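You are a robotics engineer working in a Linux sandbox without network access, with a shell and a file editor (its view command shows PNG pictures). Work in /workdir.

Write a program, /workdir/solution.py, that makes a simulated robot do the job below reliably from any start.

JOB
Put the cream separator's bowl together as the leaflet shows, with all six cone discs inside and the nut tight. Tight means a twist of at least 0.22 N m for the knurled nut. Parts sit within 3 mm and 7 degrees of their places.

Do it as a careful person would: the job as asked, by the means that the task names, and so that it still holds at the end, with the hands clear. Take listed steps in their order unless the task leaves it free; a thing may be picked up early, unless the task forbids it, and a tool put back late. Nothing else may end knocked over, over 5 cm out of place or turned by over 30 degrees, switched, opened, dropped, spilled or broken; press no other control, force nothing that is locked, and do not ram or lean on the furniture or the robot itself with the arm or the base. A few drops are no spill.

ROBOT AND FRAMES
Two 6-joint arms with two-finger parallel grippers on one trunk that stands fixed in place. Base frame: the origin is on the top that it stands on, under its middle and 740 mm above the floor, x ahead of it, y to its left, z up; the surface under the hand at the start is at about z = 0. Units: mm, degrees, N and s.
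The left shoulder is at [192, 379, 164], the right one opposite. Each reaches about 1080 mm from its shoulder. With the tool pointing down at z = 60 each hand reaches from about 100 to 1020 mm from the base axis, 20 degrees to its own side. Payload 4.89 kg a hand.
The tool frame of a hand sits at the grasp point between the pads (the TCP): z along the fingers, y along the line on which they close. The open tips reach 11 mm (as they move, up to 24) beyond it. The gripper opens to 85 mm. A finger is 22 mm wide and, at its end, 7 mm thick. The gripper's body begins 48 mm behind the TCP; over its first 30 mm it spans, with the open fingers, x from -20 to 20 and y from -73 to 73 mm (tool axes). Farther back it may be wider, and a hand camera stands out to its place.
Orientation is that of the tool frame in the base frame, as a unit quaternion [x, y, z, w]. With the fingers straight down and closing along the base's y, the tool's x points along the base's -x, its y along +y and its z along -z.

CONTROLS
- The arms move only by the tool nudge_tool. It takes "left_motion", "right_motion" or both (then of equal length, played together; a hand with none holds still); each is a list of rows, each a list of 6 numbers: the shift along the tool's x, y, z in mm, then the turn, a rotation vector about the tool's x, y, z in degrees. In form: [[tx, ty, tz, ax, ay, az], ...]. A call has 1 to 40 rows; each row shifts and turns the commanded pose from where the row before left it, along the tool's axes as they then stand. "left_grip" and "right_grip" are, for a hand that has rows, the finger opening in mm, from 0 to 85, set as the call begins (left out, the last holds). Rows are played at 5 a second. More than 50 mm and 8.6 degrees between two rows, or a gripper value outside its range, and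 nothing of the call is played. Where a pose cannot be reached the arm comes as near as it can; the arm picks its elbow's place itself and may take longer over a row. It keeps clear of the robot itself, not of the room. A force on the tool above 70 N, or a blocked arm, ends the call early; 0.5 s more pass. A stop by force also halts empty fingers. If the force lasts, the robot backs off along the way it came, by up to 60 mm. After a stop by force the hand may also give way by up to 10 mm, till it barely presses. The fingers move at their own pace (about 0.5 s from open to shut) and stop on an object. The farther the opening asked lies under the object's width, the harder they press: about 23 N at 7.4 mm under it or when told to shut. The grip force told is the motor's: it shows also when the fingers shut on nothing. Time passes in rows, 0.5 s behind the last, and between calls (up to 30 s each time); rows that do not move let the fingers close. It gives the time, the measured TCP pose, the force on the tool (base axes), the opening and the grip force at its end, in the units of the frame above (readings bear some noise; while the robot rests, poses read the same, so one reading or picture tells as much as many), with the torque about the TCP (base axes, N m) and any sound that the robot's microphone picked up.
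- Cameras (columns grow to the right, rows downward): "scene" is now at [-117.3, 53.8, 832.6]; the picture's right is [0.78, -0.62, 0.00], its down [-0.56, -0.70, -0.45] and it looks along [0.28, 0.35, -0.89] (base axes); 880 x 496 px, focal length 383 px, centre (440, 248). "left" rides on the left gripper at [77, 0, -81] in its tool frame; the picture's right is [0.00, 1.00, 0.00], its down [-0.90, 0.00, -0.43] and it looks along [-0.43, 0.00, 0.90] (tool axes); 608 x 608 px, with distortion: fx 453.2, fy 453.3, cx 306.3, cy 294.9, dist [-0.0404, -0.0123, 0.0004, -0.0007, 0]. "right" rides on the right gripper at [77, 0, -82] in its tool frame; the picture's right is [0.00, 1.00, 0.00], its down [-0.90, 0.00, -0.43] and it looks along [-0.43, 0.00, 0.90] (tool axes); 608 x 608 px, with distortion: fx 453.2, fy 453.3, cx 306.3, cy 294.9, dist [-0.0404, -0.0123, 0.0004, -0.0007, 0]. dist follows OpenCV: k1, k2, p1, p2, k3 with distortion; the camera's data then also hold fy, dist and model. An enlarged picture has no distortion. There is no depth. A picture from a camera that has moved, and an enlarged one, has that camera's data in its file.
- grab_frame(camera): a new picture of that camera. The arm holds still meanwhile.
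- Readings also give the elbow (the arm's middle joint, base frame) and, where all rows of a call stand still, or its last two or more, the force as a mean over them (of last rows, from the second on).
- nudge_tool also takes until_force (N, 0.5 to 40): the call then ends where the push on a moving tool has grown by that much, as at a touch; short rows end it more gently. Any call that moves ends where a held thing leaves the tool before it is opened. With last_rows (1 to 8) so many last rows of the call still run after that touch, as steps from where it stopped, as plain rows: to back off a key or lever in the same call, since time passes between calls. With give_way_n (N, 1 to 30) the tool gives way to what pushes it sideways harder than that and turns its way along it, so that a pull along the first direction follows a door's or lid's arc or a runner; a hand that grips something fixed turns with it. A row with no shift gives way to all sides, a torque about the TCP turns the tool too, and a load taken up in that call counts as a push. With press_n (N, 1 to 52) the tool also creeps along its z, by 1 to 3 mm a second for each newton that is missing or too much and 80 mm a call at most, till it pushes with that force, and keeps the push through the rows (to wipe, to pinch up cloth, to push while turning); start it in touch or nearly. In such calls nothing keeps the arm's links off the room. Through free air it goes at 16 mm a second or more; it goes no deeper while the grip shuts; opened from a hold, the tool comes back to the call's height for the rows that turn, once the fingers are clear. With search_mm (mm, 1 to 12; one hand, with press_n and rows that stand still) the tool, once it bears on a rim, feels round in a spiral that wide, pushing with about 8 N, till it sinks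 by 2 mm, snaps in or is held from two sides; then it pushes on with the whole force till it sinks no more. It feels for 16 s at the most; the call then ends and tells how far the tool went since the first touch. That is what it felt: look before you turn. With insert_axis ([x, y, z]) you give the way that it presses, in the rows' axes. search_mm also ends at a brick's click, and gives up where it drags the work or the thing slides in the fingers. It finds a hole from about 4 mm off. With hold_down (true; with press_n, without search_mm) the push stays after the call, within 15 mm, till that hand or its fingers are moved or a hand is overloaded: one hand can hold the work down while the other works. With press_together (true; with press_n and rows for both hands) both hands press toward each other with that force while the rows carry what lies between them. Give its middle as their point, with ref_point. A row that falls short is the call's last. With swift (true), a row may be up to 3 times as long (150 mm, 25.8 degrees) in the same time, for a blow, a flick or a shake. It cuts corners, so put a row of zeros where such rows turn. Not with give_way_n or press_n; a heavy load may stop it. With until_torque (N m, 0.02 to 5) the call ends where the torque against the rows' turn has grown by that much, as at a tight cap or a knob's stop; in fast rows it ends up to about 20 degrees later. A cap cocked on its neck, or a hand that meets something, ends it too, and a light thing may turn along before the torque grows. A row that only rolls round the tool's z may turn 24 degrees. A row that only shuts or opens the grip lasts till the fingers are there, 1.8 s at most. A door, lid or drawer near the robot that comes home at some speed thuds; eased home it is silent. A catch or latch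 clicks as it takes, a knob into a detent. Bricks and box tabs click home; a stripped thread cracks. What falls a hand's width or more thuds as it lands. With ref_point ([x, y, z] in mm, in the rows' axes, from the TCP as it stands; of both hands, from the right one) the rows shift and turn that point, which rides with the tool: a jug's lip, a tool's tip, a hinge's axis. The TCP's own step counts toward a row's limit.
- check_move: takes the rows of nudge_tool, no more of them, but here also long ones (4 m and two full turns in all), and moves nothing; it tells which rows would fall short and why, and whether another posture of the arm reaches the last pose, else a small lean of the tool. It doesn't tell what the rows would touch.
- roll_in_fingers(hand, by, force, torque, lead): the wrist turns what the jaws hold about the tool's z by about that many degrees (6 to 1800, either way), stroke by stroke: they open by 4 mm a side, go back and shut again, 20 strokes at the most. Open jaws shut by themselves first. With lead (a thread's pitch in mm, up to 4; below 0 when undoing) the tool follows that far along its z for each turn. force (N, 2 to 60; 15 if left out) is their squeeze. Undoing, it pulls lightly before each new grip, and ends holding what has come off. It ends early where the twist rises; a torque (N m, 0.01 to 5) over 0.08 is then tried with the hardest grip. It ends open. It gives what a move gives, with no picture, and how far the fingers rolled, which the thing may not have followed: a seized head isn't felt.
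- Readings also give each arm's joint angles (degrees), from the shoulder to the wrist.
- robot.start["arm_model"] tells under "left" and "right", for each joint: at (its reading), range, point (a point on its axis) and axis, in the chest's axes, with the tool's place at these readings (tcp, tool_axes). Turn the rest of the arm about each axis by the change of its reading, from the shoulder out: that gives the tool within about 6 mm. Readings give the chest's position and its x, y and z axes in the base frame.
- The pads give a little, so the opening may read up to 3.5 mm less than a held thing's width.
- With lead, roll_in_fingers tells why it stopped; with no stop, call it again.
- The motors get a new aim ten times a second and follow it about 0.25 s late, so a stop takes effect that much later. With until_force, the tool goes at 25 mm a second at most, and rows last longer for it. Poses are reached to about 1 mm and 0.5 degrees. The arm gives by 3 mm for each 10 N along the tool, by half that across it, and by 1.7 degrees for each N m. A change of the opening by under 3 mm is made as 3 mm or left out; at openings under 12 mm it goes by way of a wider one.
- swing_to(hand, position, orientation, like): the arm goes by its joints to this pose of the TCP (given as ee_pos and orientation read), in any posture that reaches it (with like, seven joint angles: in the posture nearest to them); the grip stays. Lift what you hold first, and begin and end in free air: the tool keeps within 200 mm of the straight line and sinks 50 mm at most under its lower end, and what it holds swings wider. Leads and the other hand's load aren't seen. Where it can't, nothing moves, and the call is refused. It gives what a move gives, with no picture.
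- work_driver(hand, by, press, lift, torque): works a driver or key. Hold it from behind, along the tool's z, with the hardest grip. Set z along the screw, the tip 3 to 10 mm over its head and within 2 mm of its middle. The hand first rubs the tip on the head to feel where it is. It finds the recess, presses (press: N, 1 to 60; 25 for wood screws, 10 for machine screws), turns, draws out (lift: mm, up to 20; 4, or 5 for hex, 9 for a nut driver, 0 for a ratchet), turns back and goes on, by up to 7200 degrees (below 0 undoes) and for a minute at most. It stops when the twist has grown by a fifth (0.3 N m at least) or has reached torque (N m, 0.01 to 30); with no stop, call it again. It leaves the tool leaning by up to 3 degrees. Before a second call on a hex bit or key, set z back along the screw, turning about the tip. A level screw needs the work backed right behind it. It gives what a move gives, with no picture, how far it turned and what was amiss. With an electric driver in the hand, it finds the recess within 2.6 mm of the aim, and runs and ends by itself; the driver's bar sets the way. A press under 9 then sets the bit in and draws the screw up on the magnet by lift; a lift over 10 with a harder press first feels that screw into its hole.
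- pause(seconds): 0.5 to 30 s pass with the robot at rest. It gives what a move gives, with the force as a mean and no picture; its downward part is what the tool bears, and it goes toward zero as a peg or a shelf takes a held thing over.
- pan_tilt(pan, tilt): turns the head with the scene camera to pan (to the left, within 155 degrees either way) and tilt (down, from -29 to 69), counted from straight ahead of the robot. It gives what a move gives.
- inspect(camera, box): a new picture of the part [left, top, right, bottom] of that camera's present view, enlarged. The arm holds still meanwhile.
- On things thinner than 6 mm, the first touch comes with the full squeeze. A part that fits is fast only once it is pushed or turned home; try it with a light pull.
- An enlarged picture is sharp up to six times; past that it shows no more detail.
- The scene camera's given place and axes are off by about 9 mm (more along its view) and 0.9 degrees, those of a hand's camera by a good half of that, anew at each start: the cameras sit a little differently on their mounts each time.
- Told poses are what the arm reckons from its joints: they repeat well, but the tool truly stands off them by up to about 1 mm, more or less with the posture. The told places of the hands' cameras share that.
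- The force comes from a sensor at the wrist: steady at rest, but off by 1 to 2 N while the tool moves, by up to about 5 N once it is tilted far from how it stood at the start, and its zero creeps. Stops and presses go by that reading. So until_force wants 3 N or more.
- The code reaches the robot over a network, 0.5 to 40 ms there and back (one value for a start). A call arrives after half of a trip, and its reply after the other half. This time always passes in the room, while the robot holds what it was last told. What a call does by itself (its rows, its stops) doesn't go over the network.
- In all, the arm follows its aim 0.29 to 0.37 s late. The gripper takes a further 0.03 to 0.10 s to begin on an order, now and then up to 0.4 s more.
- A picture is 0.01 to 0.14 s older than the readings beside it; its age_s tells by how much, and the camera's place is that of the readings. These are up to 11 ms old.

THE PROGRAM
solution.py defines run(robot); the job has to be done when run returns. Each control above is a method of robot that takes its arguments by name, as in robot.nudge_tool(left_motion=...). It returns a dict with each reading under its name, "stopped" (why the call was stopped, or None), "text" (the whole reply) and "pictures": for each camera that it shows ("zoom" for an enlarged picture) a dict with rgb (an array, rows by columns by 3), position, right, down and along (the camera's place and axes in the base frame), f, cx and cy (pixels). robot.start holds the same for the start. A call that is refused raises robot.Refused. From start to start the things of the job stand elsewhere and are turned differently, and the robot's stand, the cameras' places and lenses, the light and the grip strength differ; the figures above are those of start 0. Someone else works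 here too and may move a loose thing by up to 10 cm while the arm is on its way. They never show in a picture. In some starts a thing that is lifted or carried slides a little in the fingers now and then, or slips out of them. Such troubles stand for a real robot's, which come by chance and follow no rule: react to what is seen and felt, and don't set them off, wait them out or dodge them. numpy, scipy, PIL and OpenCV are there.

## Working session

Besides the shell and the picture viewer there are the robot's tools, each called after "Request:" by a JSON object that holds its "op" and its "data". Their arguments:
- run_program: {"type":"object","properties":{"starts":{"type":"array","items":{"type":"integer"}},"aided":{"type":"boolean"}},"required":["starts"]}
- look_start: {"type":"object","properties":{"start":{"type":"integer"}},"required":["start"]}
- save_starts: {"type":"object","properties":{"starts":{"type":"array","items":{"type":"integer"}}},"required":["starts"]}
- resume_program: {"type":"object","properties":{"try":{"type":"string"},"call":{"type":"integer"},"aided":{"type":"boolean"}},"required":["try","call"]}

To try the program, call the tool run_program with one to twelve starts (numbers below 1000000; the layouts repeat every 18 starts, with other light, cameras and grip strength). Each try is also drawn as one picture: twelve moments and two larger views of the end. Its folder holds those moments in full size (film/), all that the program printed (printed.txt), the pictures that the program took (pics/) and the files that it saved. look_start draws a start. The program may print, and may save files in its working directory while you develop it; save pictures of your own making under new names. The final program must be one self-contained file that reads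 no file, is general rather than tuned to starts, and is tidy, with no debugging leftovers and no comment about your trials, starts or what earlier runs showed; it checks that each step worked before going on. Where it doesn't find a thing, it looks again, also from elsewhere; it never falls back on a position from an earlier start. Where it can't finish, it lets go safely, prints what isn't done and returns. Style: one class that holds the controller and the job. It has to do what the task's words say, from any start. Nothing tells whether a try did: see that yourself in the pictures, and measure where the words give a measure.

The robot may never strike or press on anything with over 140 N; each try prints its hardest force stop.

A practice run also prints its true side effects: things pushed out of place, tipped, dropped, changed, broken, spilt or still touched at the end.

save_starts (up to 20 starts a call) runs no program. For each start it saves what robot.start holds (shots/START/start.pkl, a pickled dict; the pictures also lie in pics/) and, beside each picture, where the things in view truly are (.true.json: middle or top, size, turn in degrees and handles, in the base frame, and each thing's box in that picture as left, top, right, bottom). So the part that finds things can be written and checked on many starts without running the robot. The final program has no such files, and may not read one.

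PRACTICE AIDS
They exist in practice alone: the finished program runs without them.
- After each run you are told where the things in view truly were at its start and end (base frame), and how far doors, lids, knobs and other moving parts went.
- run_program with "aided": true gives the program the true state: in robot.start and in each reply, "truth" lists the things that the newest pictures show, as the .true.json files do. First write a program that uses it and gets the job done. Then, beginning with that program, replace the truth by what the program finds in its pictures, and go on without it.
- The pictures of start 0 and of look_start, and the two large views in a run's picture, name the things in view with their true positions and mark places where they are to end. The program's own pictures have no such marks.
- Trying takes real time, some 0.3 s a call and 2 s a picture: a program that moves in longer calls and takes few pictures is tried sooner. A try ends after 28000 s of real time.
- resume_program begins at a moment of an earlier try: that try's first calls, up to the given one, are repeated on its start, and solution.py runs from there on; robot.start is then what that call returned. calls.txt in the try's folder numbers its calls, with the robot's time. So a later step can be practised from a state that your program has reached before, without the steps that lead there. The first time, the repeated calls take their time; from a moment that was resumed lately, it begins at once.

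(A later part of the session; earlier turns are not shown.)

```bash
cd /workdir && sed -n 1,480p src/p4_job.py
```

```text
# ------------------------------------------------------------------------------------------------------- the job

HEAD_POSES = ((-20, 52), (60, 52), (20, 63))
ANY_SIDE, OTHER_SIDE = range(0, 360, 30), range(60, 301, 30)   # turns of the tool for a first and a further look
TILE = np.array([266, 150])   # the part of the head's view that is enlarged at a time
SURE = 0.62                   # the score from which a match counts as a part
LIKELY = 0.55                 # the same for a part that may lie any way up
CARRY = 126.0                 # the height of a held part's foot over the spindle's foot
STAND_OFF = 57.0              # how far past the spindle the hand goes, so that its camera sees both spindle and load
PALM_LIMIT = 58.0             # the lowest TCP at which the palm clears the spindle
BOSS_LIMIT = 51.0             # the lowest TCP at which the fingers that hold the ring clear the base's boss
THREAD_TOP = 102.3            # the height of the nut's foot where it meets the thread
PITCH = 2.0                   # of the spindle's thread
TIGHT = 0.26                  # N m, with room for the sensor's noise over the 0.22 that are asked
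MOST_TROUBLES = 12            # how often one step is tried
GIVE = 0.3                    # mm that the arm gives for each newton along the tool


class BowlAssembler:
    """The controller and the job. A step that goes wrong raises RuntimeError, and is then tried again."""

    def __init__(self, robot):
        self.robot = robot
        self.reading = robot.start
        self.aim = {hand: self.tool(hand) for hand in HANDS}
        self.grip = {hand: 85.0 for hand in HANDS}
        self.stations = {hand: stations_of(hand) for hand in HANDS}
        self.mounts = {}        # the calibrated pose of a hand's camera in its tool frame
        self.hand = 'right'     # the hand at work
        self.load = None        # what that hand holds, with its pose in the tool frame
        self.things = []        # what stands on the bench, the bowl included
        self.fixtures = []      # cylinders round the stands that parts have left
        self.sides, self.leaflet, self.head_views = [], None, []
        self.placed = 0         # how many parts have been put on the base
        self.done = 0           # how many of them have been checked in their seats
        self.lost_at = None     # where a thing was last seen that is now looked for
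        self.nut_foot = None    # the nut's height on the thread
        self.bowl_moves = 0
        self.troubles = 0       # how often the present step has gone wrong
        self.random = np.random.default_rng(0)

    # ----- readings and moves

    def call(self, control, **arguments):
        try:
            reply = getattr(self.robot, control)(**arguments)
        except self.robot.Refused as refusal:
            raise RuntimeError(f'{control} was refused: {refusal}') from refusal
        self.reading = {**self.reading, **reply}
        return reply

    def tool(self, hand):
        pose = frame(self.reading[f'{hand}_ee_pos'])
        pose[:3, :3] = Rotation.from_quat(self.reading[f'{hand}_orientation']).as_matrix()
        return pose

    def joints(self, hand):
        return np.delete(self.reading[f'{hand}_joint angles'], 2)

    def opening(self, hand):
        return self.reading[f'{hand}_gripper_width']

    def nudge(self, hand, poses, twist=8.0, **options):
        """Takes the tool through the poses, and gives the reason if it was stopped on the way."""
        rows = [row for leg in zip([self.aim[hand], *poses], poses) for row in rows_between(*leg, twist)]
        stopped = None
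        while rows and not stopped:
            motion = {f'{hand}_motion': rows[:40], f'{hand}_grip': self.grip[hand]}
            stopped, rows = self.call('nudge_tool', **motion, **options)['stopped'], rows[40:]
        self.aim[hand] = self.tool(hand) if stopped else poses[-1]
        if 'press_n' in options:
            pressed = self.tool(hand)[2, 3] - GIVE * self.reading[f'{hand}_force'][2]
            self.aim[hand] = raised(self.aim[hand], pressed - self.aim[hand][2, 3])
        self.check_hold()
        return stopped

    def check_hold(self):
        """Notices a lost load. One that was lost over the bowl is first looked for on the spindle."""
        if self.load and self.opening(self.hand) < self.load.width - 5:
            part, self.lost_at, self.load = self.load.part, self.tool(self.hand) @ self.load.pose, None
            if self.bowl and part is STEPS[self.done][0] and apart(self.lost_at, self.bowl.pose) < 45:
                self.count_placed(self.done + 1)
            raise RuntimeError(f'the {part.name} slipped out of the fingers')

    def move(self, hand, *poses):
        """Goes through free air by the poses and comes to rest at the last. What it misses by corrects the aim."""
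        goal = poses[-1]
        for _ in range(3):
            stopped = self.nudge(hand, [*poses, goal])
            if stopped:
                raise RuntimeError(f'the {hand} hand was {stopped}')
            miss = inverse(goal) @ self.tool(hand)
            if np.linalg.norm(miss[:3, 3]) < 1.5 and np.linalg.norm(turn_of(miss)) < 1.5:
                self.aim[hand] = goal @ frame(0.3 * miss[:3, 3], 0.3 * turn_of(miss))
                return
            self.aim[hand], poses = self.tool(hand), ()
            if np.linalg.norm(miss[:3, 3]) > 15:
                break
        raise RuntimeError(f'the {hand} hand fell short')

    def lower(self, hand, pose):
        """Goes gently to a pose or till the tool meets something, and gives how far above the pose it ended."""
        self.nudge(hand, [pose], until_force=5)
        return self.tool(hand)[2, 3] - pose[2, 3]

    def set_fingers(self, hand, opening):
        self.grip[hand] = float(opening)
        self.nudge(hand, [self.aim[hand]] * 2)

    # ----- the room as the arms meet it

    def carries(self, hand):
        return bool(self.load) and hand == self.hand

    def on_hand(self, hand):
        load = spheres_round(self.load.part, self.load.pose) if self.carries(hand) else ()
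        return hand_spheres(self.opening(hand), load)

    def spheres(self, *hands):
        """Centres and radii of the spheres round these arms as they stand."""
        arms = [arm_spheres(hand, self.joints(hand), self.on_hand(hand)) for hand in hands]
        return np.vstack([centres[0] for centres, _ in arms]), np.concatenate([radii for _, radii in arms])

    def cylinders(self):
        standing = [cylinder for thing in self.things for shape in (cylinders_round, stand_under)
                    for cylinder in shape(thing.part, thing.pose)]
        return np.array(standing + self.fixtures).reshape(-1, 4)

    def gaps(self, hand, joints, on_hand, target=None):
        """For each posture and sphere of an arm, the room that is left; the other arm is taken to make way.
        On their way the fingers keep above all parts. At a target the margins are small, the fingers may touch what
        stands there, and after trouble they may feel their way closer to what is around it."""
        centres, radii = arm_spheres(hand, joints, on_hand)
        cylinders = self.cylinders()
        parts = np.minimum(gap_to_cylinders(centres, cylinders), centres[..., 2]) - 20
        leaflet = gap_to_leaflet(centres, self.leaflet) - 32
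        if target is None:
            parts[:, FINGERS_FROM:] = np.minimum(parts[:, FINGERS_FROM:], centres[:, FINGERS_FROM:, 2] - 108)
        else:
            slack = 6 * np.clip(self.troubles - 1, 0, 3)
            others = cylinders[(np.linalg.norm(cylinders[:, :2] - target[:2, 3], axis=1) > 12)
                               & (cylinders[:, 3] > target[2, 3] + 5)]
            parts[:, FOREARM_FROM:] += 16
            parts[:, FINGERS_FROM:] = gap_to_cylinders(centres[:, FINGERS_FROM:], others) - 2 + slack
            leaflet[:, HAND_FROM:] += slack
            leaflet[:, FINGERS_FROM:] += 1.5 * slack
        column = gap_to_cylinders(centres, COLUMN[hand]) - 25
        column[:, :WRIST_FROM - 4] = 1e3
        body = np.minimum(gap_to_spheres(centres, MAST[:, :3], MAST[:, 3]),
                          gap_to_cylinders(centres, MAST_FOOT + COLUMN[OTHER[hand]])) - 6
        walls = [gap_to_wall(centres, side) for side in self.sides if side.wall]
        return np.min([parts, column, body, leaflet, gap_to_itself(centres, radii), *walls], axis=0) - radii

    def rate(self, hand, options, on_hand, target=None):
        """How good each list of tool poses is for a hand: roomy and near, or -inf where one isn't clear.
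        After repeated trouble the ratings are shuffled a little, so that other ways get their turn."""
        joints = np.array([[joints_for(hand, tool) for tool in tools] for tools in options])
        valid = within_limits(joints).all(axis=1)
        room = np.full(len(options), -1.0)
        if valid.any():
            room[valid] = self.gaps(hand, joints[valid].reshape(-1, 6), on_hand, target).reshape(valid.sum(), -1).min(1)
        way = np.linalg.norm((joints[:, 0] - self.joints(hand)) * JOINT_LEVER, axis=1)
        shuffle = np.random.default_rng(self.troubles).uniform(-20, 20, len(options)) * (self.troubles > 1)
        return np.where(room > 0, np.minimum(room, 25) - way / 60 + shuffle, -np.inf)

    def on_bench(self, points, margin):
        return np.all([points @ side.normal < side.offset - margin for side in self.sides], axis=0)

    def usable(self, hand, stations):
        """Those of the postures that are clear, with the hand well over the bench or high up."""
        stations = stations[within_limits(stations)]
        places = linkage(hand, stations).tool[:, :3, 3]
        stations = stations[self.on_bench(places, 195 - places[:, 2] / 2) | (places[:, 2] > 450)]
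        return stations[self.gaps(hand, stations, self.on_hand(hand)).min(axis=1) > 0]

    # ----- planning

    def plan(self, hand, goal, shun_other):
        """Postures that lead an arm to the goal, or None. Where an end is cramped, it only may not get more so.
        A load is kept low, so that it would not fall far."""
        on_hand, other = self.on_hand(hand), self.spheres(OTHER[hand])

        def room(joints):
            gaps = self.gaps(hand, joints, on_hand)
            centres, radii = arm_spheres(hand, joints, on_hand)
            return np.minimum(gaps, gap_to_spheres(centres, *other) - radii - 15) if shun_other else gaps

        def clear(first, second):
            return (room(postures_between(nodes[first], nodes[second])) >= least).all()

        nodes = np.array([self.joints(hand), goal])
        least = room(nodes).min(axis=0).clip(None, 0) - 2
        if clear(0, 1):
            return nodes
        stations, ends = self.stations[hand].copy(), linkage(hand, nodes).tool
        stations[:, 5] = np.interp(self.random.uniform(-0.5, 1.5, len(stations)), (0, 1), nodes[:, 5])
        stations[::4, 5] = self.random.uniform(-160, 160, len(stations[::4]))
        if self.carries(hand):
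            stations = np.vstack([stations, *(postures_near(hand, tool, self.random) for tool in ends)])
        lifted = [joints_for(hand, raised(tool, rise)) for tool in ends for rise in (20, 50, 90, 160)]
        stations = np.vstack([self.usable(hand, stations), *filter(within_limits, lifted)])
        nodes = np.vstack([nodes, stations[(room(stations) >= least).all(axis=1)]])
        high = (linkage(hand, nodes).tool[:, 2, 3] - ends[:, 2, 3].max() - 30).clip(0) * self.carries(hand)
        costs = cdist(nodes * JOINT_LEVER, nodes * JOINT_LEVER) ** 1.5 * (1 + (high + high[:, None]) / 20)
        checked = set()
        for _ in range(1200):
            before = dijkstra(costs, indices=1, return_predecessors=True)[1]
            path = [0]
            while path[-1] not in (1, -9999):
                path.append(before[path[-1]])
            if path[-1] != 1:
                return None
            for leg in sorted(set(zip(path, path[1:])) - checked):
                checked.add(leg)
                if not clear(*leg):
                    costs[leg] = costs[leg[::-1]] = 0
            if all(costs[leg] for leg in zip(path, path[1:])):
                corners = [0]
                while corners[-1] != 1:
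                    corners.append(next(node for node in path[::-1] if clear(corners[-1], node)))
                return nodes[corners]
        return None

    def follow(self, hand, corners, ending=()):
        """Takes an arm along planned postures; the poses of an ending stand in for the last of them."""
        poses = []
        for start, end in zip(corners, corners[1:]):
            if linkage(hand, postures_between(start, end)).reach.min() > 90:
                tools = linkage(hand, postures_between(start, end, 40.0)).tool
                poses += [*tools[1:], tools[-1]]
                continue
            if poses:
                self.move(hand, *poses)
            self.swing(hand, postures_between(start, end, 110.0)[1:])
            poses = [self.aim[hand]]
        self.move(hand, *poses[:-2], *(ending or poses[-1:]))

    def swing(self, hand, postures):
        """Goes joint by joint, which rows cannot do where the wrist passes over the arm's own column."""
        arm = linkage(hand, postures)
        for joints, tool in zip(postures[abs(arm.reach) > 40], arm.tool[abs(arm.reach) > 40]):
            reply = self.call('swing_to', hand=hand, position=tool[:3, 3].tolist(), like=np.insert(joints, 2, 0).tolist(),
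                              orientation=Rotation.from_matrix(tool[:3, :3]).as_quat().tolist())
            self.aim[hand] = self.tool(hand)
            self.check_hold()
            if reply['stopped']:
                raise RuntimeError(f'the {hand} arm was stopped: {reply["stopped"]}')

    def room_from(self, hand, joints, spheres):
        """For each posture of an arm, the gap to these spheres."""
        centres, radii = arm_spheres(hand, joints, self.on_hand(hand))
        return (gap_to_spheres(centres, *spheres) - radii).min(axis=1)

    def park(self, hand, spheres):
        """Takes an arm to wait clear of these spheres, off the work and on its own side; tells whether it got there.
        It stays where it is while the tall spindle, which its shoulder may sweep over, has not been found."""
        if self.bowl is None and not self.load:
            return False
        stations = self.usable(hand, self.stations[hand])
        places, rooms = linkage(hand, stations).tool[:, :3, 3], self.room_from(hand, stations, spheres)
        off_the_work = cdist(places, [thing.pose[:3, 3] for thing in self.things]).min(axis=1).clip(None, 550)
        way = np.linalg.norm((stations - self.joints(hand)) * JOINT_LEVER, axis=1)
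        from_home = np.maximum(SIDE[hand] * places[:, 1], -200) + places[:, 0].clip(0) / 2
        order = np.argsort(way / 20 + from_home - rooms.clip(None, 160) - off_the_work / 3)
        for index in order[rooms[order] > 25][:16:4]:
            path = self.plan(hand, stations[index], shun_other=True)
            if path is not None:
                self.follow(hand, path)
                return True
        return False

    def make_way(self, hand, postures):
        """Sees to it that the other arm is clear of these postures of the hand's arm, and tells whether it is."""
        centres, radii = arm_spheres(hand, postures, self.on_hand(hand))
        other, swept = OTHER[hand], (centres.reshape(-1, 3), np.tile(radii, len(postures)))
        return self.room_from(other, self.joints(other), swept)[0] > 25 or self.park(other, swept)

    def travel(self, hand, tool, onward=(), then=()):
        """Takes a hand to a pose round all that is in the way, and then straight through some more. The other arm
        also leaves room for the onward poses; if it is shut in, this one first steps back."""
        goals = np.array([joints_for(hand, pose) for pose in (tool, *onward)])
        if not np.isfinite(goals).all():
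            raise RuntimeError(f'the {hand} hand cannot reach there')
        for stepped_back in (False, True):
            path = self.plan(hand, goals[0], shun_other=False)
            if path is not None:
                swept = [postures_between(start, end, 50.0) for start, end in zip(path, path[1:])]
                if not self.make_way(hand, np.vstack([*swept, goals])):
                    path = self.plan(hand, goals[0], shun_other=True) if self.make_way(hand, goals) else None
            if path is not None:
                break
            if stepped_back or not self.park(hand, self.spheres(OTHER[hand])):
                raise RuntimeError(f'no clear way for the {hand} hand')
        self.follow(hand, path, [tool, tool, *then] if then else [tool])

    # ----- looking

    def look(self, hand):
        """A view from a hand's camera. It also corrects the places of the things that are known only roughly."""
        picture = self.call('inspect', camera=hand, box=[0, 0, 608, 608])['pictures']['zoom']
        tool = self.tool(hand)
        view = make_view(picture, tool @ self.mounts.get(hand, CAMERA_MOUNT), tool, self.opening(hand))
        rough = [thing for thing in self.things if thing.score < 1 and in_picture(view, thing.pose[:3, 3], 20)]
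        for found in detect(view, {thing.part.name: thing.part for thing in rough}.values())[::-1]:
            for thing in rough:
                if found.part is thing.part and found.score > SURE and apart(found.pose, thing.pose) < 45:
                    thing.pose, thing.score = found.pose, 1.0 if hand in self.mounts else found.score
        return view

    def look_at(self, hand, pose, turns=ANY_SIDE):
        """A hand's view from right above a place, with the tool turned by whichever of the turns suits best."""
        place, yaw = pose[:3, 3], yaw_of(self.aim[hand]) + 180
        options = [[pointing_down(place, yaw + turn, tilt) @ frame(-max(190 - place[2], 135) * UP)]
                   for tilt in (0, -20) for turn in turns]
        ratings = self.rate(hand, options, self.on_hand(hand)) - np.repeat((0, 15), len(turns))
        if not np.isfinite(ratings.max()):
            raise RuntimeError(f'the {hand} hand has no room to look')
        self.travel(hand, *options[ratings.argmax()])
        return self.look(hand)

    def turn_head(self, pan, tilt):
        if not np.allclose(self.reading['head pan, tilt'], (pan, tilt), atol=1):
            self.call('pan_tilt', pan=pan, tilt=tilt)

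    def survey(self):
        """Finds the bench's sides and the leaflet."""
        for pan, tilt in HEAD_POSES:
            self.turn_head(pan, tilt)
            self.head_views.append(make_view(self.call('grab_frame', camera='scene')['pictures']['scene']))
        centres, radii = self.spheres(*HANDS)
        robot = np.vstack([centres, MAST[:-1, :3]]), np.r_[radii, MAST[:-1, 3]]
        self.sides = find_sides(self.head_views, *robot)
        self.leaflet = find_leaflet(self.head_views, *robot)[0]

    def all_of(self, part):
        return [thing for thing in self.things if thing.part is part]

    def forget(self, thing):
        self.things = [other for other in self.things if other is not thing]
        self.fixtures += stand_under(thing.part, thing.pose)

    def lose(self, thing):
        self.forget(thing)
        self.lost_at = thing.pose
        raise RuntimeError(f'the {thing.part.name} is no longer where it was seen')

    @property
    def bowl(self):
        return next(iter(self.all_of(BOWLS[self.placed])), None)

    def count_placed(self, count):
        self.bowl.part, self.placed = BOWLS[count], count

    def expected(self, part):
        """How many of a part should stand on the bench."""
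        parts = [BOWLS[self.placed]] + [part for part, _ in STEPS[self.placed:]]
        return sum(other is part for other in parts) - bool(self.load and self.load.part is part)

    def missing(self):
        return [part for part in (BOWLS[self.placed], *PARTS[1:]) if len(self.all_of(part)) < self.expected(part)]

    def hidden(self, eye, points, hands):
        """Which points the leaflet, the robot's body or these arms hide from an eye."""
        rays = points[:, None] + (eye - points)[:, None] * np.linspace(0, 0.6, 30)[:, None]
        hidden = (gap_to_leaflet(rays, self.leaflet) < 0).any(axis=1)
        if hands:
            centres, radii = self.spheres(*hands)
            columns = [(x, y, top - 50, radius) for hand in HANDS for x, y, radius, top in COLUMN[hand]]
            body = np.vstack([MAST[:-4], columns, np.c_[centres, radii]])
            hidden |= behind_spheres(eye, points, body[:, :3], body[:, 3])
        return hidden

    def could_show(self, view, place):
        """Whether a picture could show a part at this place, rather than the robot or the leaflet's drawings."""
        return (gap_to_leaflet(place, self.leaflet) > 12 and gap_to_cylinders(place[None], BODY)[0] > -15
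                and not self.hidden(view.pose[:3, 3], place[None], ())[0])

    def clash(self, first, second):
        """Whether two things are too close to be both real. A coloured part that fell may lie on another one."""
        part = STEPS[self.done][0]
        if self.troubles and part.colour != 'steel' and (first.part is part) != (second.part is part):
            return False
        return apart(first.pose, second.pose) < 0.75 * (first.part.radius + second.part.radius)

    def keep_best(self, view, found, least):
        """Adds what was found to the things known, keeping the best matches of each kind."""
        found = [thing for thing in found if thing.score > least and self.could_show(view, thing.pose[:3, 3])]
        candidates, self.things = sorted(self.things + found, key=lambda thing: -thing.score), []
        for thing in candidates:
            if len(self.all_of(thing.part)) < self.expected(thing.part) and not any(
                    self.clash(thing, other) for other in self.things):
                self.things.append(thing)

    def take_note(self, view):
        """Notes the parts that a picture shows. After trouble, a missing one may also lie any way up."""
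        self.keep_best(view, detect(view, list(filter(self.expected, (BOWLS[self.placed], *PARTS[1:])))), SURE)
        for part in self.missing() if self.troubles else ():
            alike = [thing.pose for thing in self.things if thing.part.colour == part.colour]
            places = [place for place in patches_of(view, part) if self.on_bench(place, -20)
                      and self.could_show(view, place) and all(apart(frame(place), pose) > 30 for pose in alike)]
            self.keep_best(view, [fit_any_way(view, part, place) for place in places[:3]], LIKELY)

    def search(self):
        """Looks with the head, and then with the hands, until every part is accounted for."""
        cells = grid(np.arange(-150, 760, 25), np.arange(-520, 720, 25), [25])
        cells = cells[self.on_bench(cells, -150) & (gap_to_leaflet(cells, self.leaflet) > 0)]
        cells = cells[gap_to_cylinders(cells, BODY) > 0]
        unseen = {'head': np.ones(len(cells)), 'hand': np.ones(len(cells))}
        looks = {'head': 0, 'hand': 0}
        while self.missing():
            if looks['hand'] > 8:
                raise RuntimeError(f'the {self.missing()[0].name} is nowhere to be seen')
            places = [thing.pose[:3, 3] for thing in self.things] or [(250, 0, 0)]
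            middle = np.mean(places, axis=0) if self.lost_at is None else self.lost_at[:3, 3] * [1, 1, 0]
            likely = np.exp(-np.linalg.norm(cells - middle, axis=1) / (220 if self.lost_at is None else 60))
            likely *= gap_to_cylinders(cells - 25 * UP, [c for t in self.things for c in cylinders_round(t.part, t.pose)]) > 8
            gain, head, box, shown = self.best_tile(cells, likely * unseen['head'])
            if gain > 0.12 * likely @ unseen['hand'] and looks['head'] < 9 + 3 * looks['hand']:
                self.turn_head(*head)
                view, eye = make_view(self.call('inspect', camera='scene', box=box)['pictures']['zoom']), 'head'
            else:
                (view, shown), eye = self.look_from_elsewhere(cells, likely * unseen['hand']), 'hand'
            looks[eye] += 1
            unseen['head'][shown] *= 0.01
            unseen['hand'][shown] *= 0.03
            self.take_note(view)
        self.lost_at = None

    def best_tile(self, cells, weights):
        """The part of the head's view that shows the most weight: gain, head pose, box and the cells shown."""
        tiles = []
        for head, view in zip(HEAD_POSES, self.head_views):
            clear = ~self.hidden(view.pose[:3, 3], cells, HANDS)
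            corners = grid(*(np.linspace(0, room, 1 + int(room / 20)).round() for room in view.size - TILE))
            within = project(view, cells) - corners[:, None]
            shown = np.all((within > 26) & (within < TILE - 26), axis=2) & clear
            best = (shown @ weights).argmax()
            box = np.r_[corners[best], corners[best] + TILE].astype(int).tolist()
            tiles.append((shown[best] @ weights, head, box, shown[best]))
        return max(tiles, key=lambda tile: tile[0])

    def look_from_elsewhere(self, cells, weights):
        """Takes a hand's camera to where it sees the most weight, and gives its view and the cells shown.
        While the tall spindle's place is unknown, the arm whose shoulder may sweep over it stays still."""
        hands = sorted(HANDS, key=lambda hand: weights @ (np.linalg.norm(cells - SHOULDER[hand], axis=1) < 300))
        options = []
        for hand in hands if self.bowl else hands[:1]:
            stations = self.usable(hand, self.stations[hand])
            stations[:, 5] = self.random.uniform(-160, 160, len(stations))
            stations = stations[self.gaps(hand, stations, self.on_hand(hand)).min(axis=1) > 0]
            if not self.bowl:
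                stations = stations[self.room_from(hand, stations, self.spheres(OTHER[hand])) > 40]
            for joints, tool in zip(stations, linkage(hand, stations).tool):
                camera = tool @ CAMERA_MOUNT
                x, y, depth = apply(inverse(camera), cells).T
                shown = (abs(x) < 0.5 * depth) & (y > -0.5 * depth) & (y < 0.25 * depth) & (depth < 520)
                shown[shown] = ~self.hidden(camera[:3, 3], cells[shown], [OTHER[hand]])
                way = np.linalg.norm((joints - self.joints(hand)) * JOINT_LEVER)
                options.append((shown @ weights / (1500 + way), hand, tool, shown))
        _, hand, tool, shown = max(options, key=lambda option: option[0])
        self.travel(hand, tool)
        return self.look(hand), shown

    def locate(self, hand, view, thing):
        """Corrects a thing's pose from a hand's view of it, and forgets it if it isn't there. It is taken to stand
        level unless a calibrated camera clearly shows otherwise."""
        part, others = thing.part, [other for other in self.things if other is not thing]
        guesses = [found.pose for found in detect(view, [part])[:12] if apart(found.pose, thing.pose) < 130
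                   and all(apart(found.pose, other.pose) > 40 for other in others)]
        fits = [fit(view, part, guess, (3, 3, 6, 10, 10), pivot=part.height / 2 * UP) for guess in guesses[:2] + [thing.pose]]
        free = max(fits, key=lambda result: result[1] + likeness(view, part, result[0]))[0]
        sink = min(free[2, 3] - np.array(part.rests), key=abs)
        level = fit(view, part, upright(slid_to(view, free, -sink)[:3, 3], yaw_of(free)), (1, 1, 0, 0, 0))[0]
        free_score, level_score = likeness(view, part, free), likeness(view, part, level)
        if max(free_score, level_score) < SURE:
            self.lose(thing)
        askew = (lean_of(free) > 4 or abs(sink) > 3) and free_score > level_score + 0.1 * (sink < 7)
        thing.pose, thing.score = free if askew and hand in self.mounts else level, 2.0

    def study(self, hand, thing):
```

```bash
cd /workdir && sed -n 481,980p src/p4_job.py
```

```text
        """Finds out from two sides how a part lies that may have fallen, and forgets it if it isn't there.
        Which end of a reversible part is its top stays as it was thought to be."""
        part, views, poses = thing.part, [], [thing.pose]

        def merit(pose):
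            return np.mean([agreement(view, part, pose) for view in views]) + 0.05 * (lean_of(pose) < 5)

        for turns in (ANY_SIDE, OTHER_SIDE):
            middle = middle_of(part, thing.pose)
            views.append(self.look_at(hand, frame(middle), turns))
            patches = [place for place in patches_of(views[-1], part) if np.linalg.norm(place - middle) < 55]
            poses += [thing.pose] + [fit_any_way(views[-1], part, place).pose for place in (middle, *patches[:1])]
            poses += [refine(view, with_all_edges(part), pose, range(5))[0] for view in views for pose in poses]
            thing.pose = max(poses, key=merit)
        if merit(thing.pose) < LIKELY - 0.1:
            self.lose(thing)
        if part.reversible and thing.pose[:3, 2] @ poses[0][:3, 2] < -0.5:
            thing.pose = turned_over(part, thing.pose)
        thing.score = 2.0

    def best_tour(self, hand, things):
        """The one of these things that a hand can best look at from three sides, and its poses for that."""
        stances = ((-90, 170, 57), (-90, 260, 0), (0, 260, 57), (0, 170, 0), (90, 170, 57), (90, 260, 0))
        targets = [(thing, yaw) for thing in things for yaw in range(0, 360, 30)]
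        options = [[pointing_down(thing.pose[:3, 3] + ahead * heading(yaw + turn) + height * UP, yaw + turn)
                    for turn, height, ahead in stances] for thing, yaw in targets]
        ratings = self.rate(hand, options, self.on_hand(hand))
        if not np.isfinite(ratings.max()):
            raise RuntimeError(f'the {hand} hand has no room to calibrate its camera')
        return targets[ratings.argmax()][0], options[ratings.argmax()]

    def calibrate(self, hand):
        """Finds how a hand's camera really sits, from six views of one part."""
        standing = [thing for thing in self.things if heights_of(thing.part, thing.pose)[1] < thing.part.height + 1
                    and lean_of(thing.pose) < 1 and thing.part is not NUT]
        thing = self.best_tour(hand, standing)[0]
        self.locate(hand, self.look_at(hand, thing.pose), thing)
        tools = self.best_tour(hand, [thing])[1]
        views, poses = [], []
        for index, tool in enumerate(tools):
            self.travel(hand, tool, tools[index + 1:])
            views.append(self.look(hand))
            self.locate(hand, views[-1], thing)
            poses.append(thing.pose)
        mount = CAMERA_MOUNT
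        for spread in ((8, 8, 18, 0, 0), (2, 2, 5, 0, 0)):
            sightings = []
            for index, view in enumerate(views):
                place = apply(view.tool @ mount @ inverse(view.pose), poses[index][:3, 3])
                view.pose = view.tool @ mount
                poses[index] = fit(view, thing.part, upright(place, yaw_of(poses[index])), spread)[0]
                sightings.append(apply(inverse(view.pose), poses[index][:3, 3]))
            mount, place, error = solve_mount([view.tool for view in views], np.array(sightings))
        thing.pose = upright((*place[:2], 0), yaw_of(thing.pose))
        if error > 0.7:
            raise RuntimeError(f'the views of the {thing.part.name} do not agree')
        self.mounts[hand] = mount

    # ----- taking and setting down

    def best_grip(self, hand, thing):
        """A hand's best grip on a thing: its rating, and the tool's poses to look, over it, on it and lifted."""
        part, pose = thing.part, thing.pose
        low, top = heights_of(part, pose)
        any_tilt = has_fallen(pose) or part is RING and self.troubles > 1
        tilts = [tilt for tilt in range(-165, 181, 15) if width_at(part, tilt) < 70] if any_tilt else part.tilts
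        yaws, tilts = grid(np.arange(0, 360, 10), tilts).T
        grasps = np.array([pose @ grip_on(part, yaw, tilt) for yaw, tilt in zip(yaws, tilts)])
        widths = np.array([width_at(part, tilt) for tilt in tilts])
        tips = np.array([lowest_tip(grasp, width + 7) for grasp, width in zip(grasps, widths)])
        free_below = stand_under(part, pose) and not (part is RING and self.troubles)
        rises = (low - (9 if free_below else 0.5) - tips).clip(0)
        grasps[:, 2, 3] += rises
        options = np.array([[grasp @ frame(-max(100, (grasp[2, 3] - 150) / min(grasp[2, 2], -0.4)) * UP),
                             raised(grasp, top + 28 - tip), grasp, raised(grasp, CARRY - low)]
                            for grasp, tip in zip(grasps, tips + rises)])
        ratings, place = np.full(len(options), -np.inf), frame((*middle_of(part, pose)[:2], low))
        possible = (rises <= 5) & (grasps[:, 2, 2] < -0.3)
        for width in set(widths[possible]):
            these = possible & (widths == width)
            ratings[these] = self.rate(hand, options[these], hand_spheres(width + 14), place)
        ratings -= (tilts != part.tilts[0]) * (100 + abs(tilts - part.tilts[0])) + 100 * regrips_needed(part, tilts)
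        ratings -= (part is CARRIER and not any_tilt) * abs(wrap(yaws - 30, 60))
        ratings -= 3 * (tips.max() - tips if part is RING else has_fallen(pose) * (rises + 50 * abs(grasps[:, 2, 1])))
        return ratings.max(), options[ratings.argmax()]

    def way_to_take(self, hand, thing):
        rating, way = self.best_grip(hand, thing)
        if not np.isfinite(rating):
            raise RuntimeError(f'the {hand} hand cannot get at the {thing.part.name}')
        return way

    def way_onto(self, part, grip, site, foot):
        """The tool's poses that put a part, held by a grip, onto the spindle: to look, above it, and lowered as far
        as the palm clears the spindle and the fingers clear what lies under the part."""
        above = raised(site, CARRY) @ grip
        limits = [BOSS_LIMIT - above[2, 3]] if part is RING else [
            PALM_LIMIT + abs(tilt_of(above)) / 3 - above[2, 3], foot + 3 - lowest_tip(above, part.width)]
        lowered = raised(above, max(foot - CARRY, *limits))
        return [frame((STAND_OFF + tilt_of(above)) * unit(-above[:3, 0] * [1, 1, 0])) @ above, above, lowered]

    def access(self, hand, site, part):
        """The share of all sides from which a hand could put such a part on a bowl at this site."""
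        if gap_to_cylinders(site[None, :3, 3], BODY)[0] < BASE.radius + 12:
            return 0.0
        options = [self.way_onto(part, grip_on(part, 0, part.tilts[0]), site @ upright((0, 0, 0), yaw), 0)
                   for yaw in range(0, 360, 20)]
        return np.isfinite(self.rate(hand, options, hand_spheres(part.width + 14), site)).mean()

    def serving_hands(self, part):
        return [hand for hand in HANDS if self.access(hand, self.bowl.pose, part) > (0.1 if part is RING else 0.3)]

    def hand_for(self, things, hands):
        """Of these hands and things, the pair that suits best, or None. Repeated trouble changes the hand."""
        favour = 25 if self.troubles < 3 else -60
        pairs = [(self.best_grip(hand, thing)[0] + favour * (hand == self.hand) + 25 * (hand in self.mounts),
                  hand, thing) for hand in hands for thing in things]
        pairs = [pair for pair in pairs if np.isfinite(pair[0])]
        return max(pairs, key=lambda pair: pair[0])[1:] if pairs else None

    def take(self, hand, thing):
        """Picks a thing up."""
        part, self.hand = thing.part, hand
        self.grip[hand] = part.width + 14.0
        if hand not in self.mounts:
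            self.calibrate(hand)
        if self.troubles and apart(thing.pose, self.bowl.pose) > 15 and not stand_under(part, thing.pose):
            self.study(hand, thing)
        look, over, grasp, lifted = self.way_to_take(hand, thing)
        for _ in range(0 if has_fallen(thing.pose) else 3):
            self.travel(hand, look, [over, grasp, lifted])
            self.locate(hand, self.look(hand), thing)
            look, over, grasp, lifted = self.way_to_take(hand, thing)
            if apart(self.tool(hand), look) < 40:
                break
        width = width_at(part, tilt_of(inverse(thing.pose) @ grasp))
        self.grip[hand] = width + 14.0
        self.travel(hand, look, [over, grasp, lifted], then=[over])
        short = self.lower(hand, grasp)
        if short > 4.5:
            raise RuntimeError(f'the fingers met something {short:.0f} mm above their hold on the {part.name}')
        self.set_fingers(hand, 0)
        if abs(self.opening(hand) - width) > 4:
            raise RuntimeError(f'the fingers shut on {self.opening(hand):.0f} mm, not on the {part.name}')
        self.load = Record(part=part, pose=inverse(self.tool(hand)) @ thing.pose, width=width, troubles=0)
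        self.forget(thing)
        self.move(hand, *[raised(self.aim[hand], rise) for rise in (5, 12, 22, 40)], lifted)

    def let_go(self, hand):
        """Opens the fingers just clear of the load and draws the hand up."""
        load, self.load = self.load, None
        self.set_fingers(hand, load.width + (6 if load.part is RING else 12))
        self.draw_up(hand)

    def draw_up(self, hand):
        rise = 190 - self.aim[hand][2, 3]
        if self.carries(hand):
            rise = max(rise, CARRY - heights_of(self.load.part, self.aim[hand] @ self.load.pose)[0])
        self.move(hand, raised(self.aim[hand], max(rise, 0)))

    def free_sites(self, part, near):
        """Places on the bare bench with room for a part and the fingers, the nearest first."""
        places = grid(np.arange(60, 460, 20), np.arange(-260, 460, 20), [0])
        room = np.minimum(gap_to_cylinders(places, self.cylinders()), gap_to_leaflet(places, self.leaflet) - 30)
        if self.lost_at is not None:
            room[np.linalg.norm(places - self.lost_at[:3, 3] * [1, 1, 0], axis=1) < 150] = 0
        places = places[self.on_bench(places, 110) & (room > part.radius + 20)]
        return [upright(place) for place in places[np.argsort(np.linalg.norm(places - near[:3, 3], axis=1))]]

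    def way_down(self, hand, site):
        """The tool's poses that set the load on a site as near to upright as its grip allows, or None. Held from its
        side, a part may be set down leaning, and drops onto its foot. Held from below, it is laid on its side or at
        least so that there is room for a next grip from farther up."""
        part, grip = self.load.part, inverse(self.load.pose)
        tilt, options, next_grips = tilt_of(grip), [], []
        if regrips_needed(part, tilt) == 0:
            leans = np.arange(0, np.clip(abs(tilt) - 27, 1, 46), 15)
        else:
            leans, next_tilt = ((part.lying, part.lying + 15), 90) if regrips_needed(part, tilt) == 1 else ((180,), 135)
            next_grips = [grip_on(part, np.degrees(np.arctan2(-grip[0, 1], grip[1, 1])), np.copysign(next_tilt, tilt))]
        leans, yaws = grid(leans, np.arange(0, 360, 20)).T
        for lean, yaw in zip(leans, yaws):
            stance = upright(site[:3, 3], yaw) @ frame(turn=-np.copysign(lean, tilt) * grip[:3, 1])
            stance = stance @ frame(-part.height / 2 * UP)
            tool = raised(stance @ grip, -min(heights_of(part, stance)[0], lowest_tip(stance @ grip, self.load.width)))
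            options.append([raised(tool, CARRY), raised(tool, 50), tool])
            options[-1] += [tool @ self.load.pose @ next_grip for next_grip in next_grips]
        ratings = self.rate(hand, options, self.on_hand(hand), site) - leans
        return options[ratings.argmax()][:3] if np.isfinite(ratings.max()) else None

    def put_down(self, hand, sites):
        """Sets the load on the first of the sites that the hand can get to."""
        part = self.load.part
        for site in sites:
            way = self.way_down(hand, site)
            if way:
                self.travel(hand, way[0], way[1:])
                with suppress(RuntimeError):
                    self.measure_load(self.look(hand))
                way = self.way_down(hand, site)
            if way:
                self.travel(hand, way[0], way[1:])
                if self.lower(hand, raised(way[-1], -4)) > 12:
                    self.fixtures.append((*site[:2, 3], part.radius, 20))
                    raise RuntimeError(f'the {part.name} met something on its way down')
                pose = self.tool(hand) @ self.load.pose
                pose = upright((*pose[:2, 3], 0), yaw_of(pose)) if lean_of(pose) < 60 else pose
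                self.things.append(Record(part=part, pose=pose, score=2.0))
                self.let_go(hand)
                return
        raise RuntimeError(f'there is no room to put the {part.name} down')

    def set_aside(self):
        """Puts the load down where it can be worked with: the bowl where both hands get to its spindle, and a part
        where a hand that gets to the spindle can take it well."""
        part, here = self.load.part, self.tool(self.hand)
        sites = self.free_sites(part, here)
        if part is BOWLS[self.placed]:
            def merit(site):
                for_ring = min(0.2, max(self.access(hand, site, RING) for hand in HANDS)) if part is BOWLS[0] else 0
                return min(0.7, *(self.access(hand, site, DISC) for hand in HANDS)) + 5 * for_ring - apart(site, here) / 800
            sites = sorted(sites[:160], key=merit, reverse=True)
        elif self.bowl:
            hands = self.serving_hands(part)
            sites = chain((site for site in sites[:150]
                           if any(self.best_grip(hand, Record(part=part, pose=site))[0] > 10 for hand in hands)), sites)
        self.put_down(self.hand, sites)

    def bring_bowl_within_reach(self, part):
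        """Moves the bowl if no hand gets this part to its spindle."""
        choice = not self.serving_hands(part) and self.hand_for([self.bowl], HANDS)
        if choice and self.bowl_moves < 4:
            self.take(*choice)
            self.bowl_moves += 1
            self.set_aside()

    # ----- the spindle

    def way_to_seat(self, hand, foot):
        """The best way to put the load on the spindle, or None. A disc's hexagon goes on the carrier's, and the nut
        has to be held straight, from where there is room to turn it."""
        part, grip, bowl = self.load.part, inverse(self.load.pose), self.bowl.pose
        yaws = range(0, 360, 60 if part is DISC else 15)
        foot = (THREAD_TOP if part is NUT else foot) - 2
        options = [self.way_onto(part, grip, bowl @ upright((0, 0, 0), yaw), foot) for yaw in yaws]
        ratings = self.rate(hand, options, hand_spheres(part.width + 12), bowl)
        awry = lean_of(grip) < 173 if part is NUT else min(abs(tilt_of(grip) - np.array(part.tilts))) > 12
        if awry or not np.isfinite(ratings.max()):
            return None
        if part is NUT:
            first = self.stroke(hand)[0]
            ratings -= np.nan_to_num([abs(spin_of(hand, way[-1]) - first) / 4 for way in options])
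        return options[ratings.argmax()]

    def measure_load(self, view):
        part, guess = self.load.part, view.tool @ self.load.pose
        shape = with_all_edges(part) if lean_of(guess) > 60 else part
        for spread in ((3, 3, 3, 7, 7), (9, 9, 9, 22, 22)):
            pose, support = fit(view, shape, guess, spread, pivot=inverse(self.load.pose)[:3, 3])
            if support > 0.55:
                self.load.pose = inverse(view.tool) @ pose
                return
        raise RuntimeError(f'the {part.name} cannot be made out in the fingers')

    def measure_bowl(self, view):
        """Corrects the bowl's place, to the edges that guide a load on; forgets the bowl if it isn't there."""
        bowl = self.bowl
        others = [(self.load.part, view.tool @ self.load.pose)] if self.load else []
        shapes = BOWLS[self.done:self.placed + 1]
        poses = [fit(view, shape, bowl.pose, (25, 25, 0, 0, 0), others)[0] for shape in shapes]
        scores = [likeness(view, shape, pose, others) for shape, pose in zip(shapes, poses)]
        pose, support = poses[np.argmax(scores)], 1.0
        if self.load:
            pose, support = fit(view, guide_of(bowl.part, self.load.part), pose, (1, 1, 0, 0, 0), others)
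        if support < 0.4 or max(scores) < 0.5:
            self.lose(bowl)
        bowl.pose, bowl.score = pose, 2.0

    def thread_on(self, hand, foot):
        """Lowers the load over the spindle, down to its seat or as far as the fingers can go with it."""
        part, way = self.load.part, self.way_to_seat(hand, foot)
        for _ in range(3):
            self.travel(hand, way[0], way[1:])
            view = self.look(hand)
            self.measure_load(view)
            self.measure_bowl(view)
            way = self.way_to_seat(hand, foot)
            if way is None:
                raise RuntimeError(f'the {part.name} cannot be got onto the spindle as it is held')
            if apart(view.tool, way[0]) < 12:
                break
        self.travel(hand, way[1], way[2:])
        short = self.lower(hand, way[2])
        if short > 4.5:
            raise RuntimeError(f'the {part.name} stuck {short:.0f} mm above its place')

    def find_last_part(self, hand, part, foot):
        """The pose of the part last put on, and whether it lies at this height. Looks from more sides if it doesn't
        seem to; a part that isn't on the spindle at all counts as lost."""
        for turns in (ANY_SIDE, OTHER_SIDE, OTHER_SIDE):
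            view = self.look_at(hand, raised(self.bowl.pose, foot), turns)
            self.measure_bowl(view)
            seat, others = raised(self.bowl.pose, foot), [(BOWLS[self.done], self.bowl.pose)]
            poses = [fit(view, part, raised(seat, rise), spread, others, pivot=part.height / 2 * UP)[0]
                     for rise, spread in ((0, (0, 0, 9, 0, 0)), (0, (2, 2, 6, 6, 6)), (14, (5, 5, 16, 14, 14)))]
            scores = np.array([likeness(view, part, pose, others) for pose in poses]) - (0, 0.04, 0.08)
            if part is RING:   # the base has much the same edges
                scores *= [has_colour(view, part, pose, others) for pose in poses]
            pose = poses[np.argmax(scores)]
            offset = pose[:3, 3] - seat[:3, 3]
            if max(scores) > 0.55 and np.abs(offset).max() < 2.5 and lean_of(pose) < 5:
                return pose, True
        if max(scores) > 0.55 and (offset[2] > 0 or part is NUT):
            return pose, False
        self.count_placed(self.done)
        self.lost_at, self.nut_foot = self.bowl.pose, None
        raise RuntimeError(f'the {part.name} is not on the spindle')

    # ----- the nut

    def over_nut(self, hand, spin, height):
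        """The tool's pose straight over the spindle, with the wrist at this spin and the fingertips at this height."""
        tool = pointing_down(self.bowl.pose[:3, 3] + (height + tip_reach(NUT.width)) * UP, 0)
        return tool @ frame(turn=(spin - spin_of(hand, tool)) * UP)

    def stroke(self, hand):
        """The wrist's spins from which and to which it has the most room to turn on the nut."""
        spins = np.arange(-150, 151, 10)
        options = [[self.over_nut(hand, spin, 94)] for spin in spins]
        clear = np.isfinite(self.rate(hand, options, hand_spheres(46), self.bowl.pose))
        ends = np.flatnonzero(np.diff(np.r_[0, clear, 0])).reshape(-1, 2)
        if not len(ends) or np.ptp(ends, axis=1).max() < 7:
            raise RuntimeError(f'the {hand} hand has no room to turn the nut')
        first, beyond = ends[np.ptp(ends, axis=1).argmax()]
        return spins[first], spins[beyond - 1]

    def roll(self, hand, spin, lead=0.0, **options):
        """Rolls the tool about its own axis to this spin; gives the angle that it went and why it stopped."""
        start = spin_of(hand, self.aim[hand])
        angles = np.linspace(0, spin - start, 2 + int(abs(spin - start) / (15 if lead else 22)))
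        poses = [self.aim[hand] @ frame(lead * angle / 360 * UP, angle * UP) for angle in angles[1:]]
        stopped = self.nudge(hand, poses, 23.0, **options)
        return spin_of(hand, self.tool(hand)) - start, stopped

    def twist(self, hand):
        return self.reading[f'{hand}_wrist_torque'][2]

    def regrip_nut(self, hand, spin, height):
        """Takes the nut anew, with the wrist at this spin and the fingertips at this height.
        Gives what the sensor read of twist while the fingers were open."""
        self.set_fingers(hand, NUT.width + 12)
        self.nudge(hand, [self.over_nut(hand, spin_of(hand, self.aim[hand]), height)])
        self.roll(hand, spin)
        self.move(hand, self.over_nut(hand, spin, height))
        zero = self.twist(hand)
        self.set_fingers(hand, 0)
        if abs(self.opening(hand) - NUT.width) > 4:
            raise RuntimeError('the fingers missed the nut')
        return zero

    def start_nut(self, hand):
        """Turns the nut, which rests on the spindle, into the thread and tries it with a light pull."""
        swing = self.stroke(hand)[1] - spin_of(hand, self.aim[hand])
        axis = upright(self.bowl.pose[:3, 3])
        poses = [axis @ upright((0, 0, 0), -angle) @ inverse(axis) @ self.aim[hand]
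                 for angle in np.linspace(0, swing, 2 + int(abs(swing) / 7.9))]
        if not self.make_way(hand, np.array([joints_for(hand, pose) for pose in poses[::3]])):
            raise RuntimeError('the other arm is in the way')
        self.nudge(hand, poses, press_n=5)
        turned = self.tool(hand)
        if (turned @ self.load.pose)[2, 3] < THREAD_TOP - 6:
            self.load.pose = turned_over(NUT, self.load.pose)
            raise RuntimeError('the nut slid over the thread, as it does when it is upside down')
        self.nudge(hand, [raised(turned, rise) for rise in (0.5, 1.0, 1.5, 2.0, 2.0, 2.0)])
        if self.reading[f'{hand}_force'][2] > -3.5 and self.tool(hand)[2, 3] > turned[2, 3] + 1.2:
            raise RuntimeError('the nut did not take the thread')
        self.nut_foot = THREAD_TOP - PITCH * swing / 360

    def run_nut_down(self, hand, seat):
        first, last = self.stroke(hand)
        for _ in range(int(3200 / (last - first))):
            self.regrip_nut(hand, first, self.nut_foot + 4)
            angle, stopped = self.roll(hand, last, PITCH, until_torque=0.12)
            self.nut_foot = max(seat, self.nut_foot - PITCH * angle / 360)
            if stopped and self.nut_foot < seat + 2:
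                self.nut_foot = seat
                return
        raise RuntimeError('the nut did not run down to the hood')

    def find_flats(self, hand, first):
        """The wrist's spin, soon after the first, at which the pads lie flat on the nut. Its width, felt at three
        spins, rises and falls like an octagon's."""
        spins, trials, widths = first + np.array([0, 15, 30]), first + np.arange(45), []
        for spin in spins:
            self.regrip_nut(hand, spin, self.nut_foot + 4)
            widths.append(self.opening(hand))
        expected = NUT.width * np.cos(np.radians(22.5 - abs(wrap(spins - trials[:, None], 45))))
        return trials[np.std(expected - widths, axis=1).argmin()]

    def tighten_nut(self, hand):
        """Twists the nut by its flats. The bowl would turn along too soon, so the hand also presses it to the bench,
        with a share of the grip's force. A twist counts if the fingers, which creep down the nut, are still clear
        of the hood; two of them have to be tight."""
        first, tight = self.stroke(hand)[0], 0
        for share in (0.55, 0.62, 0.68, 0.5, 0.6, 0.7):
            zero = self.regrip_nut(hand, self.find_flats(hand, first), self.nut_foot + 7)
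            press = min(share * self.reading[f'{hand}_grip_force'], 18)
            turns = [self.aim[hand] @ frame(turn=angle * UP) for angle in (0, 0, 0, 0, 4, 8, 10)]
            if self.nudge(hand, turns, press_n=press):
                raise RuntimeError('the fingers slid off the nut')
            clear = self.tool(hand)[2, 3] - tip_reach(NUT.width) > self.nut_foot + 0.8
            tight += clear and self.twist(hand) - zero > TIGHT
            if tight == 2:
                self.set_fingers(hand, NUT.width + 12)
                self.draw_up(hand)
                return
        raise RuntimeError('the nut did not come tight')

    # ----- the job

    def fetch(self, part, foot):
        """Sees to it that the working hand holds such a part, and so that it can put it on the spindle."""
        for _ in range(5):
            if self.load and self.load.part is BOWLS[self.placed]:
                self.set_aside()
            self.search()
            if not self.load:
                self.bring_bowl_within_reach(part)
                things = self.all_of(part)
                choice = self.hand_for(things, self.serving_hands(part)) or self.hand_for(things, HANDS)
                if choice is None:
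                    for thing in things:
                        self.forget(thing)
                    raise RuntimeError(f'neither hand can get at the {part.name}')
                self.take(*choice)
            if self.way_to_seat(self.hand, foot):
                return
            self.set_aside()
        raise RuntimeError(f'neither hand can get the {part.name} onto the spindle')

    def do_step(self, part, foot):
        if self.placed == self.done:
            self.fetch(part, foot)
            self.thread_on(self.hand, foot)
            if part is NUT:
                self.start_nut(self.hand)
            self.count_placed(self.done + 1)
            self.let_go(self.hand)
        self.search()
        if self.nut_foot is not None:
            pose, as_reckoned = self.find_last_part(self.hand, NUT, self.nut_foot)
            self.nut_foot = self.nut_foot if as_reckoned else pose[2, 3]
            self.run_nut_down(self.hand, foot)
            self.tighten_nut(self.hand)
        pose, seated = self.find_last_part(self.hand, part, foot)
        if not seated or part is NUT and self.nut_foot is None:
            if self.nut_foot is None:
                self.count_placed(self.done)
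                self.things.append(Record(part=part, pose=pose, score=2.0))
            raise RuntimeError(f'the {part.name} does not lie in its seat')
        self.done += 1

    def back_off(self):
        """After trouble, draws the working hand up with its load or with loose fingers. A load that gives trouble
        again, or with which the job is given up, is put down."""
        try:
            if not self.load and self.grip[self.hand] == 0:
                self.set_fingers(self.hand, min(self.opening(self.hand) + 12, 85))
            self.draw_up(self.hand)
            if self.load:
                self.load.troubles += 1
                if self.load.troubles > 1 or self.troubles == MOST_TROUBLES:
                    self.set_aside()
        except RuntimeError as trouble:
            print(f'While backing off: {trouble}.')

    def run(self):
        self.survey()
        while self.done < len(STEPS) and self.troubles < MOST_TROUBLES:
            try:
                self.do_step(*STEPS[self.done])
                self.troubles = 0
            except RuntimeError as trouble:
                print(f'Step {self.done + 1}: {trouble}.')
                self.troubles += 1
                self.back_off()
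        if self.done == len(STEPS):
            print('The bowl is together and the nut is tight.')
        else:
            print('Not done:', ', '.join(part.name for part, _ in STEPS[self.done:]))


def run(robot):
    BowlAssembler(robot).run()
```

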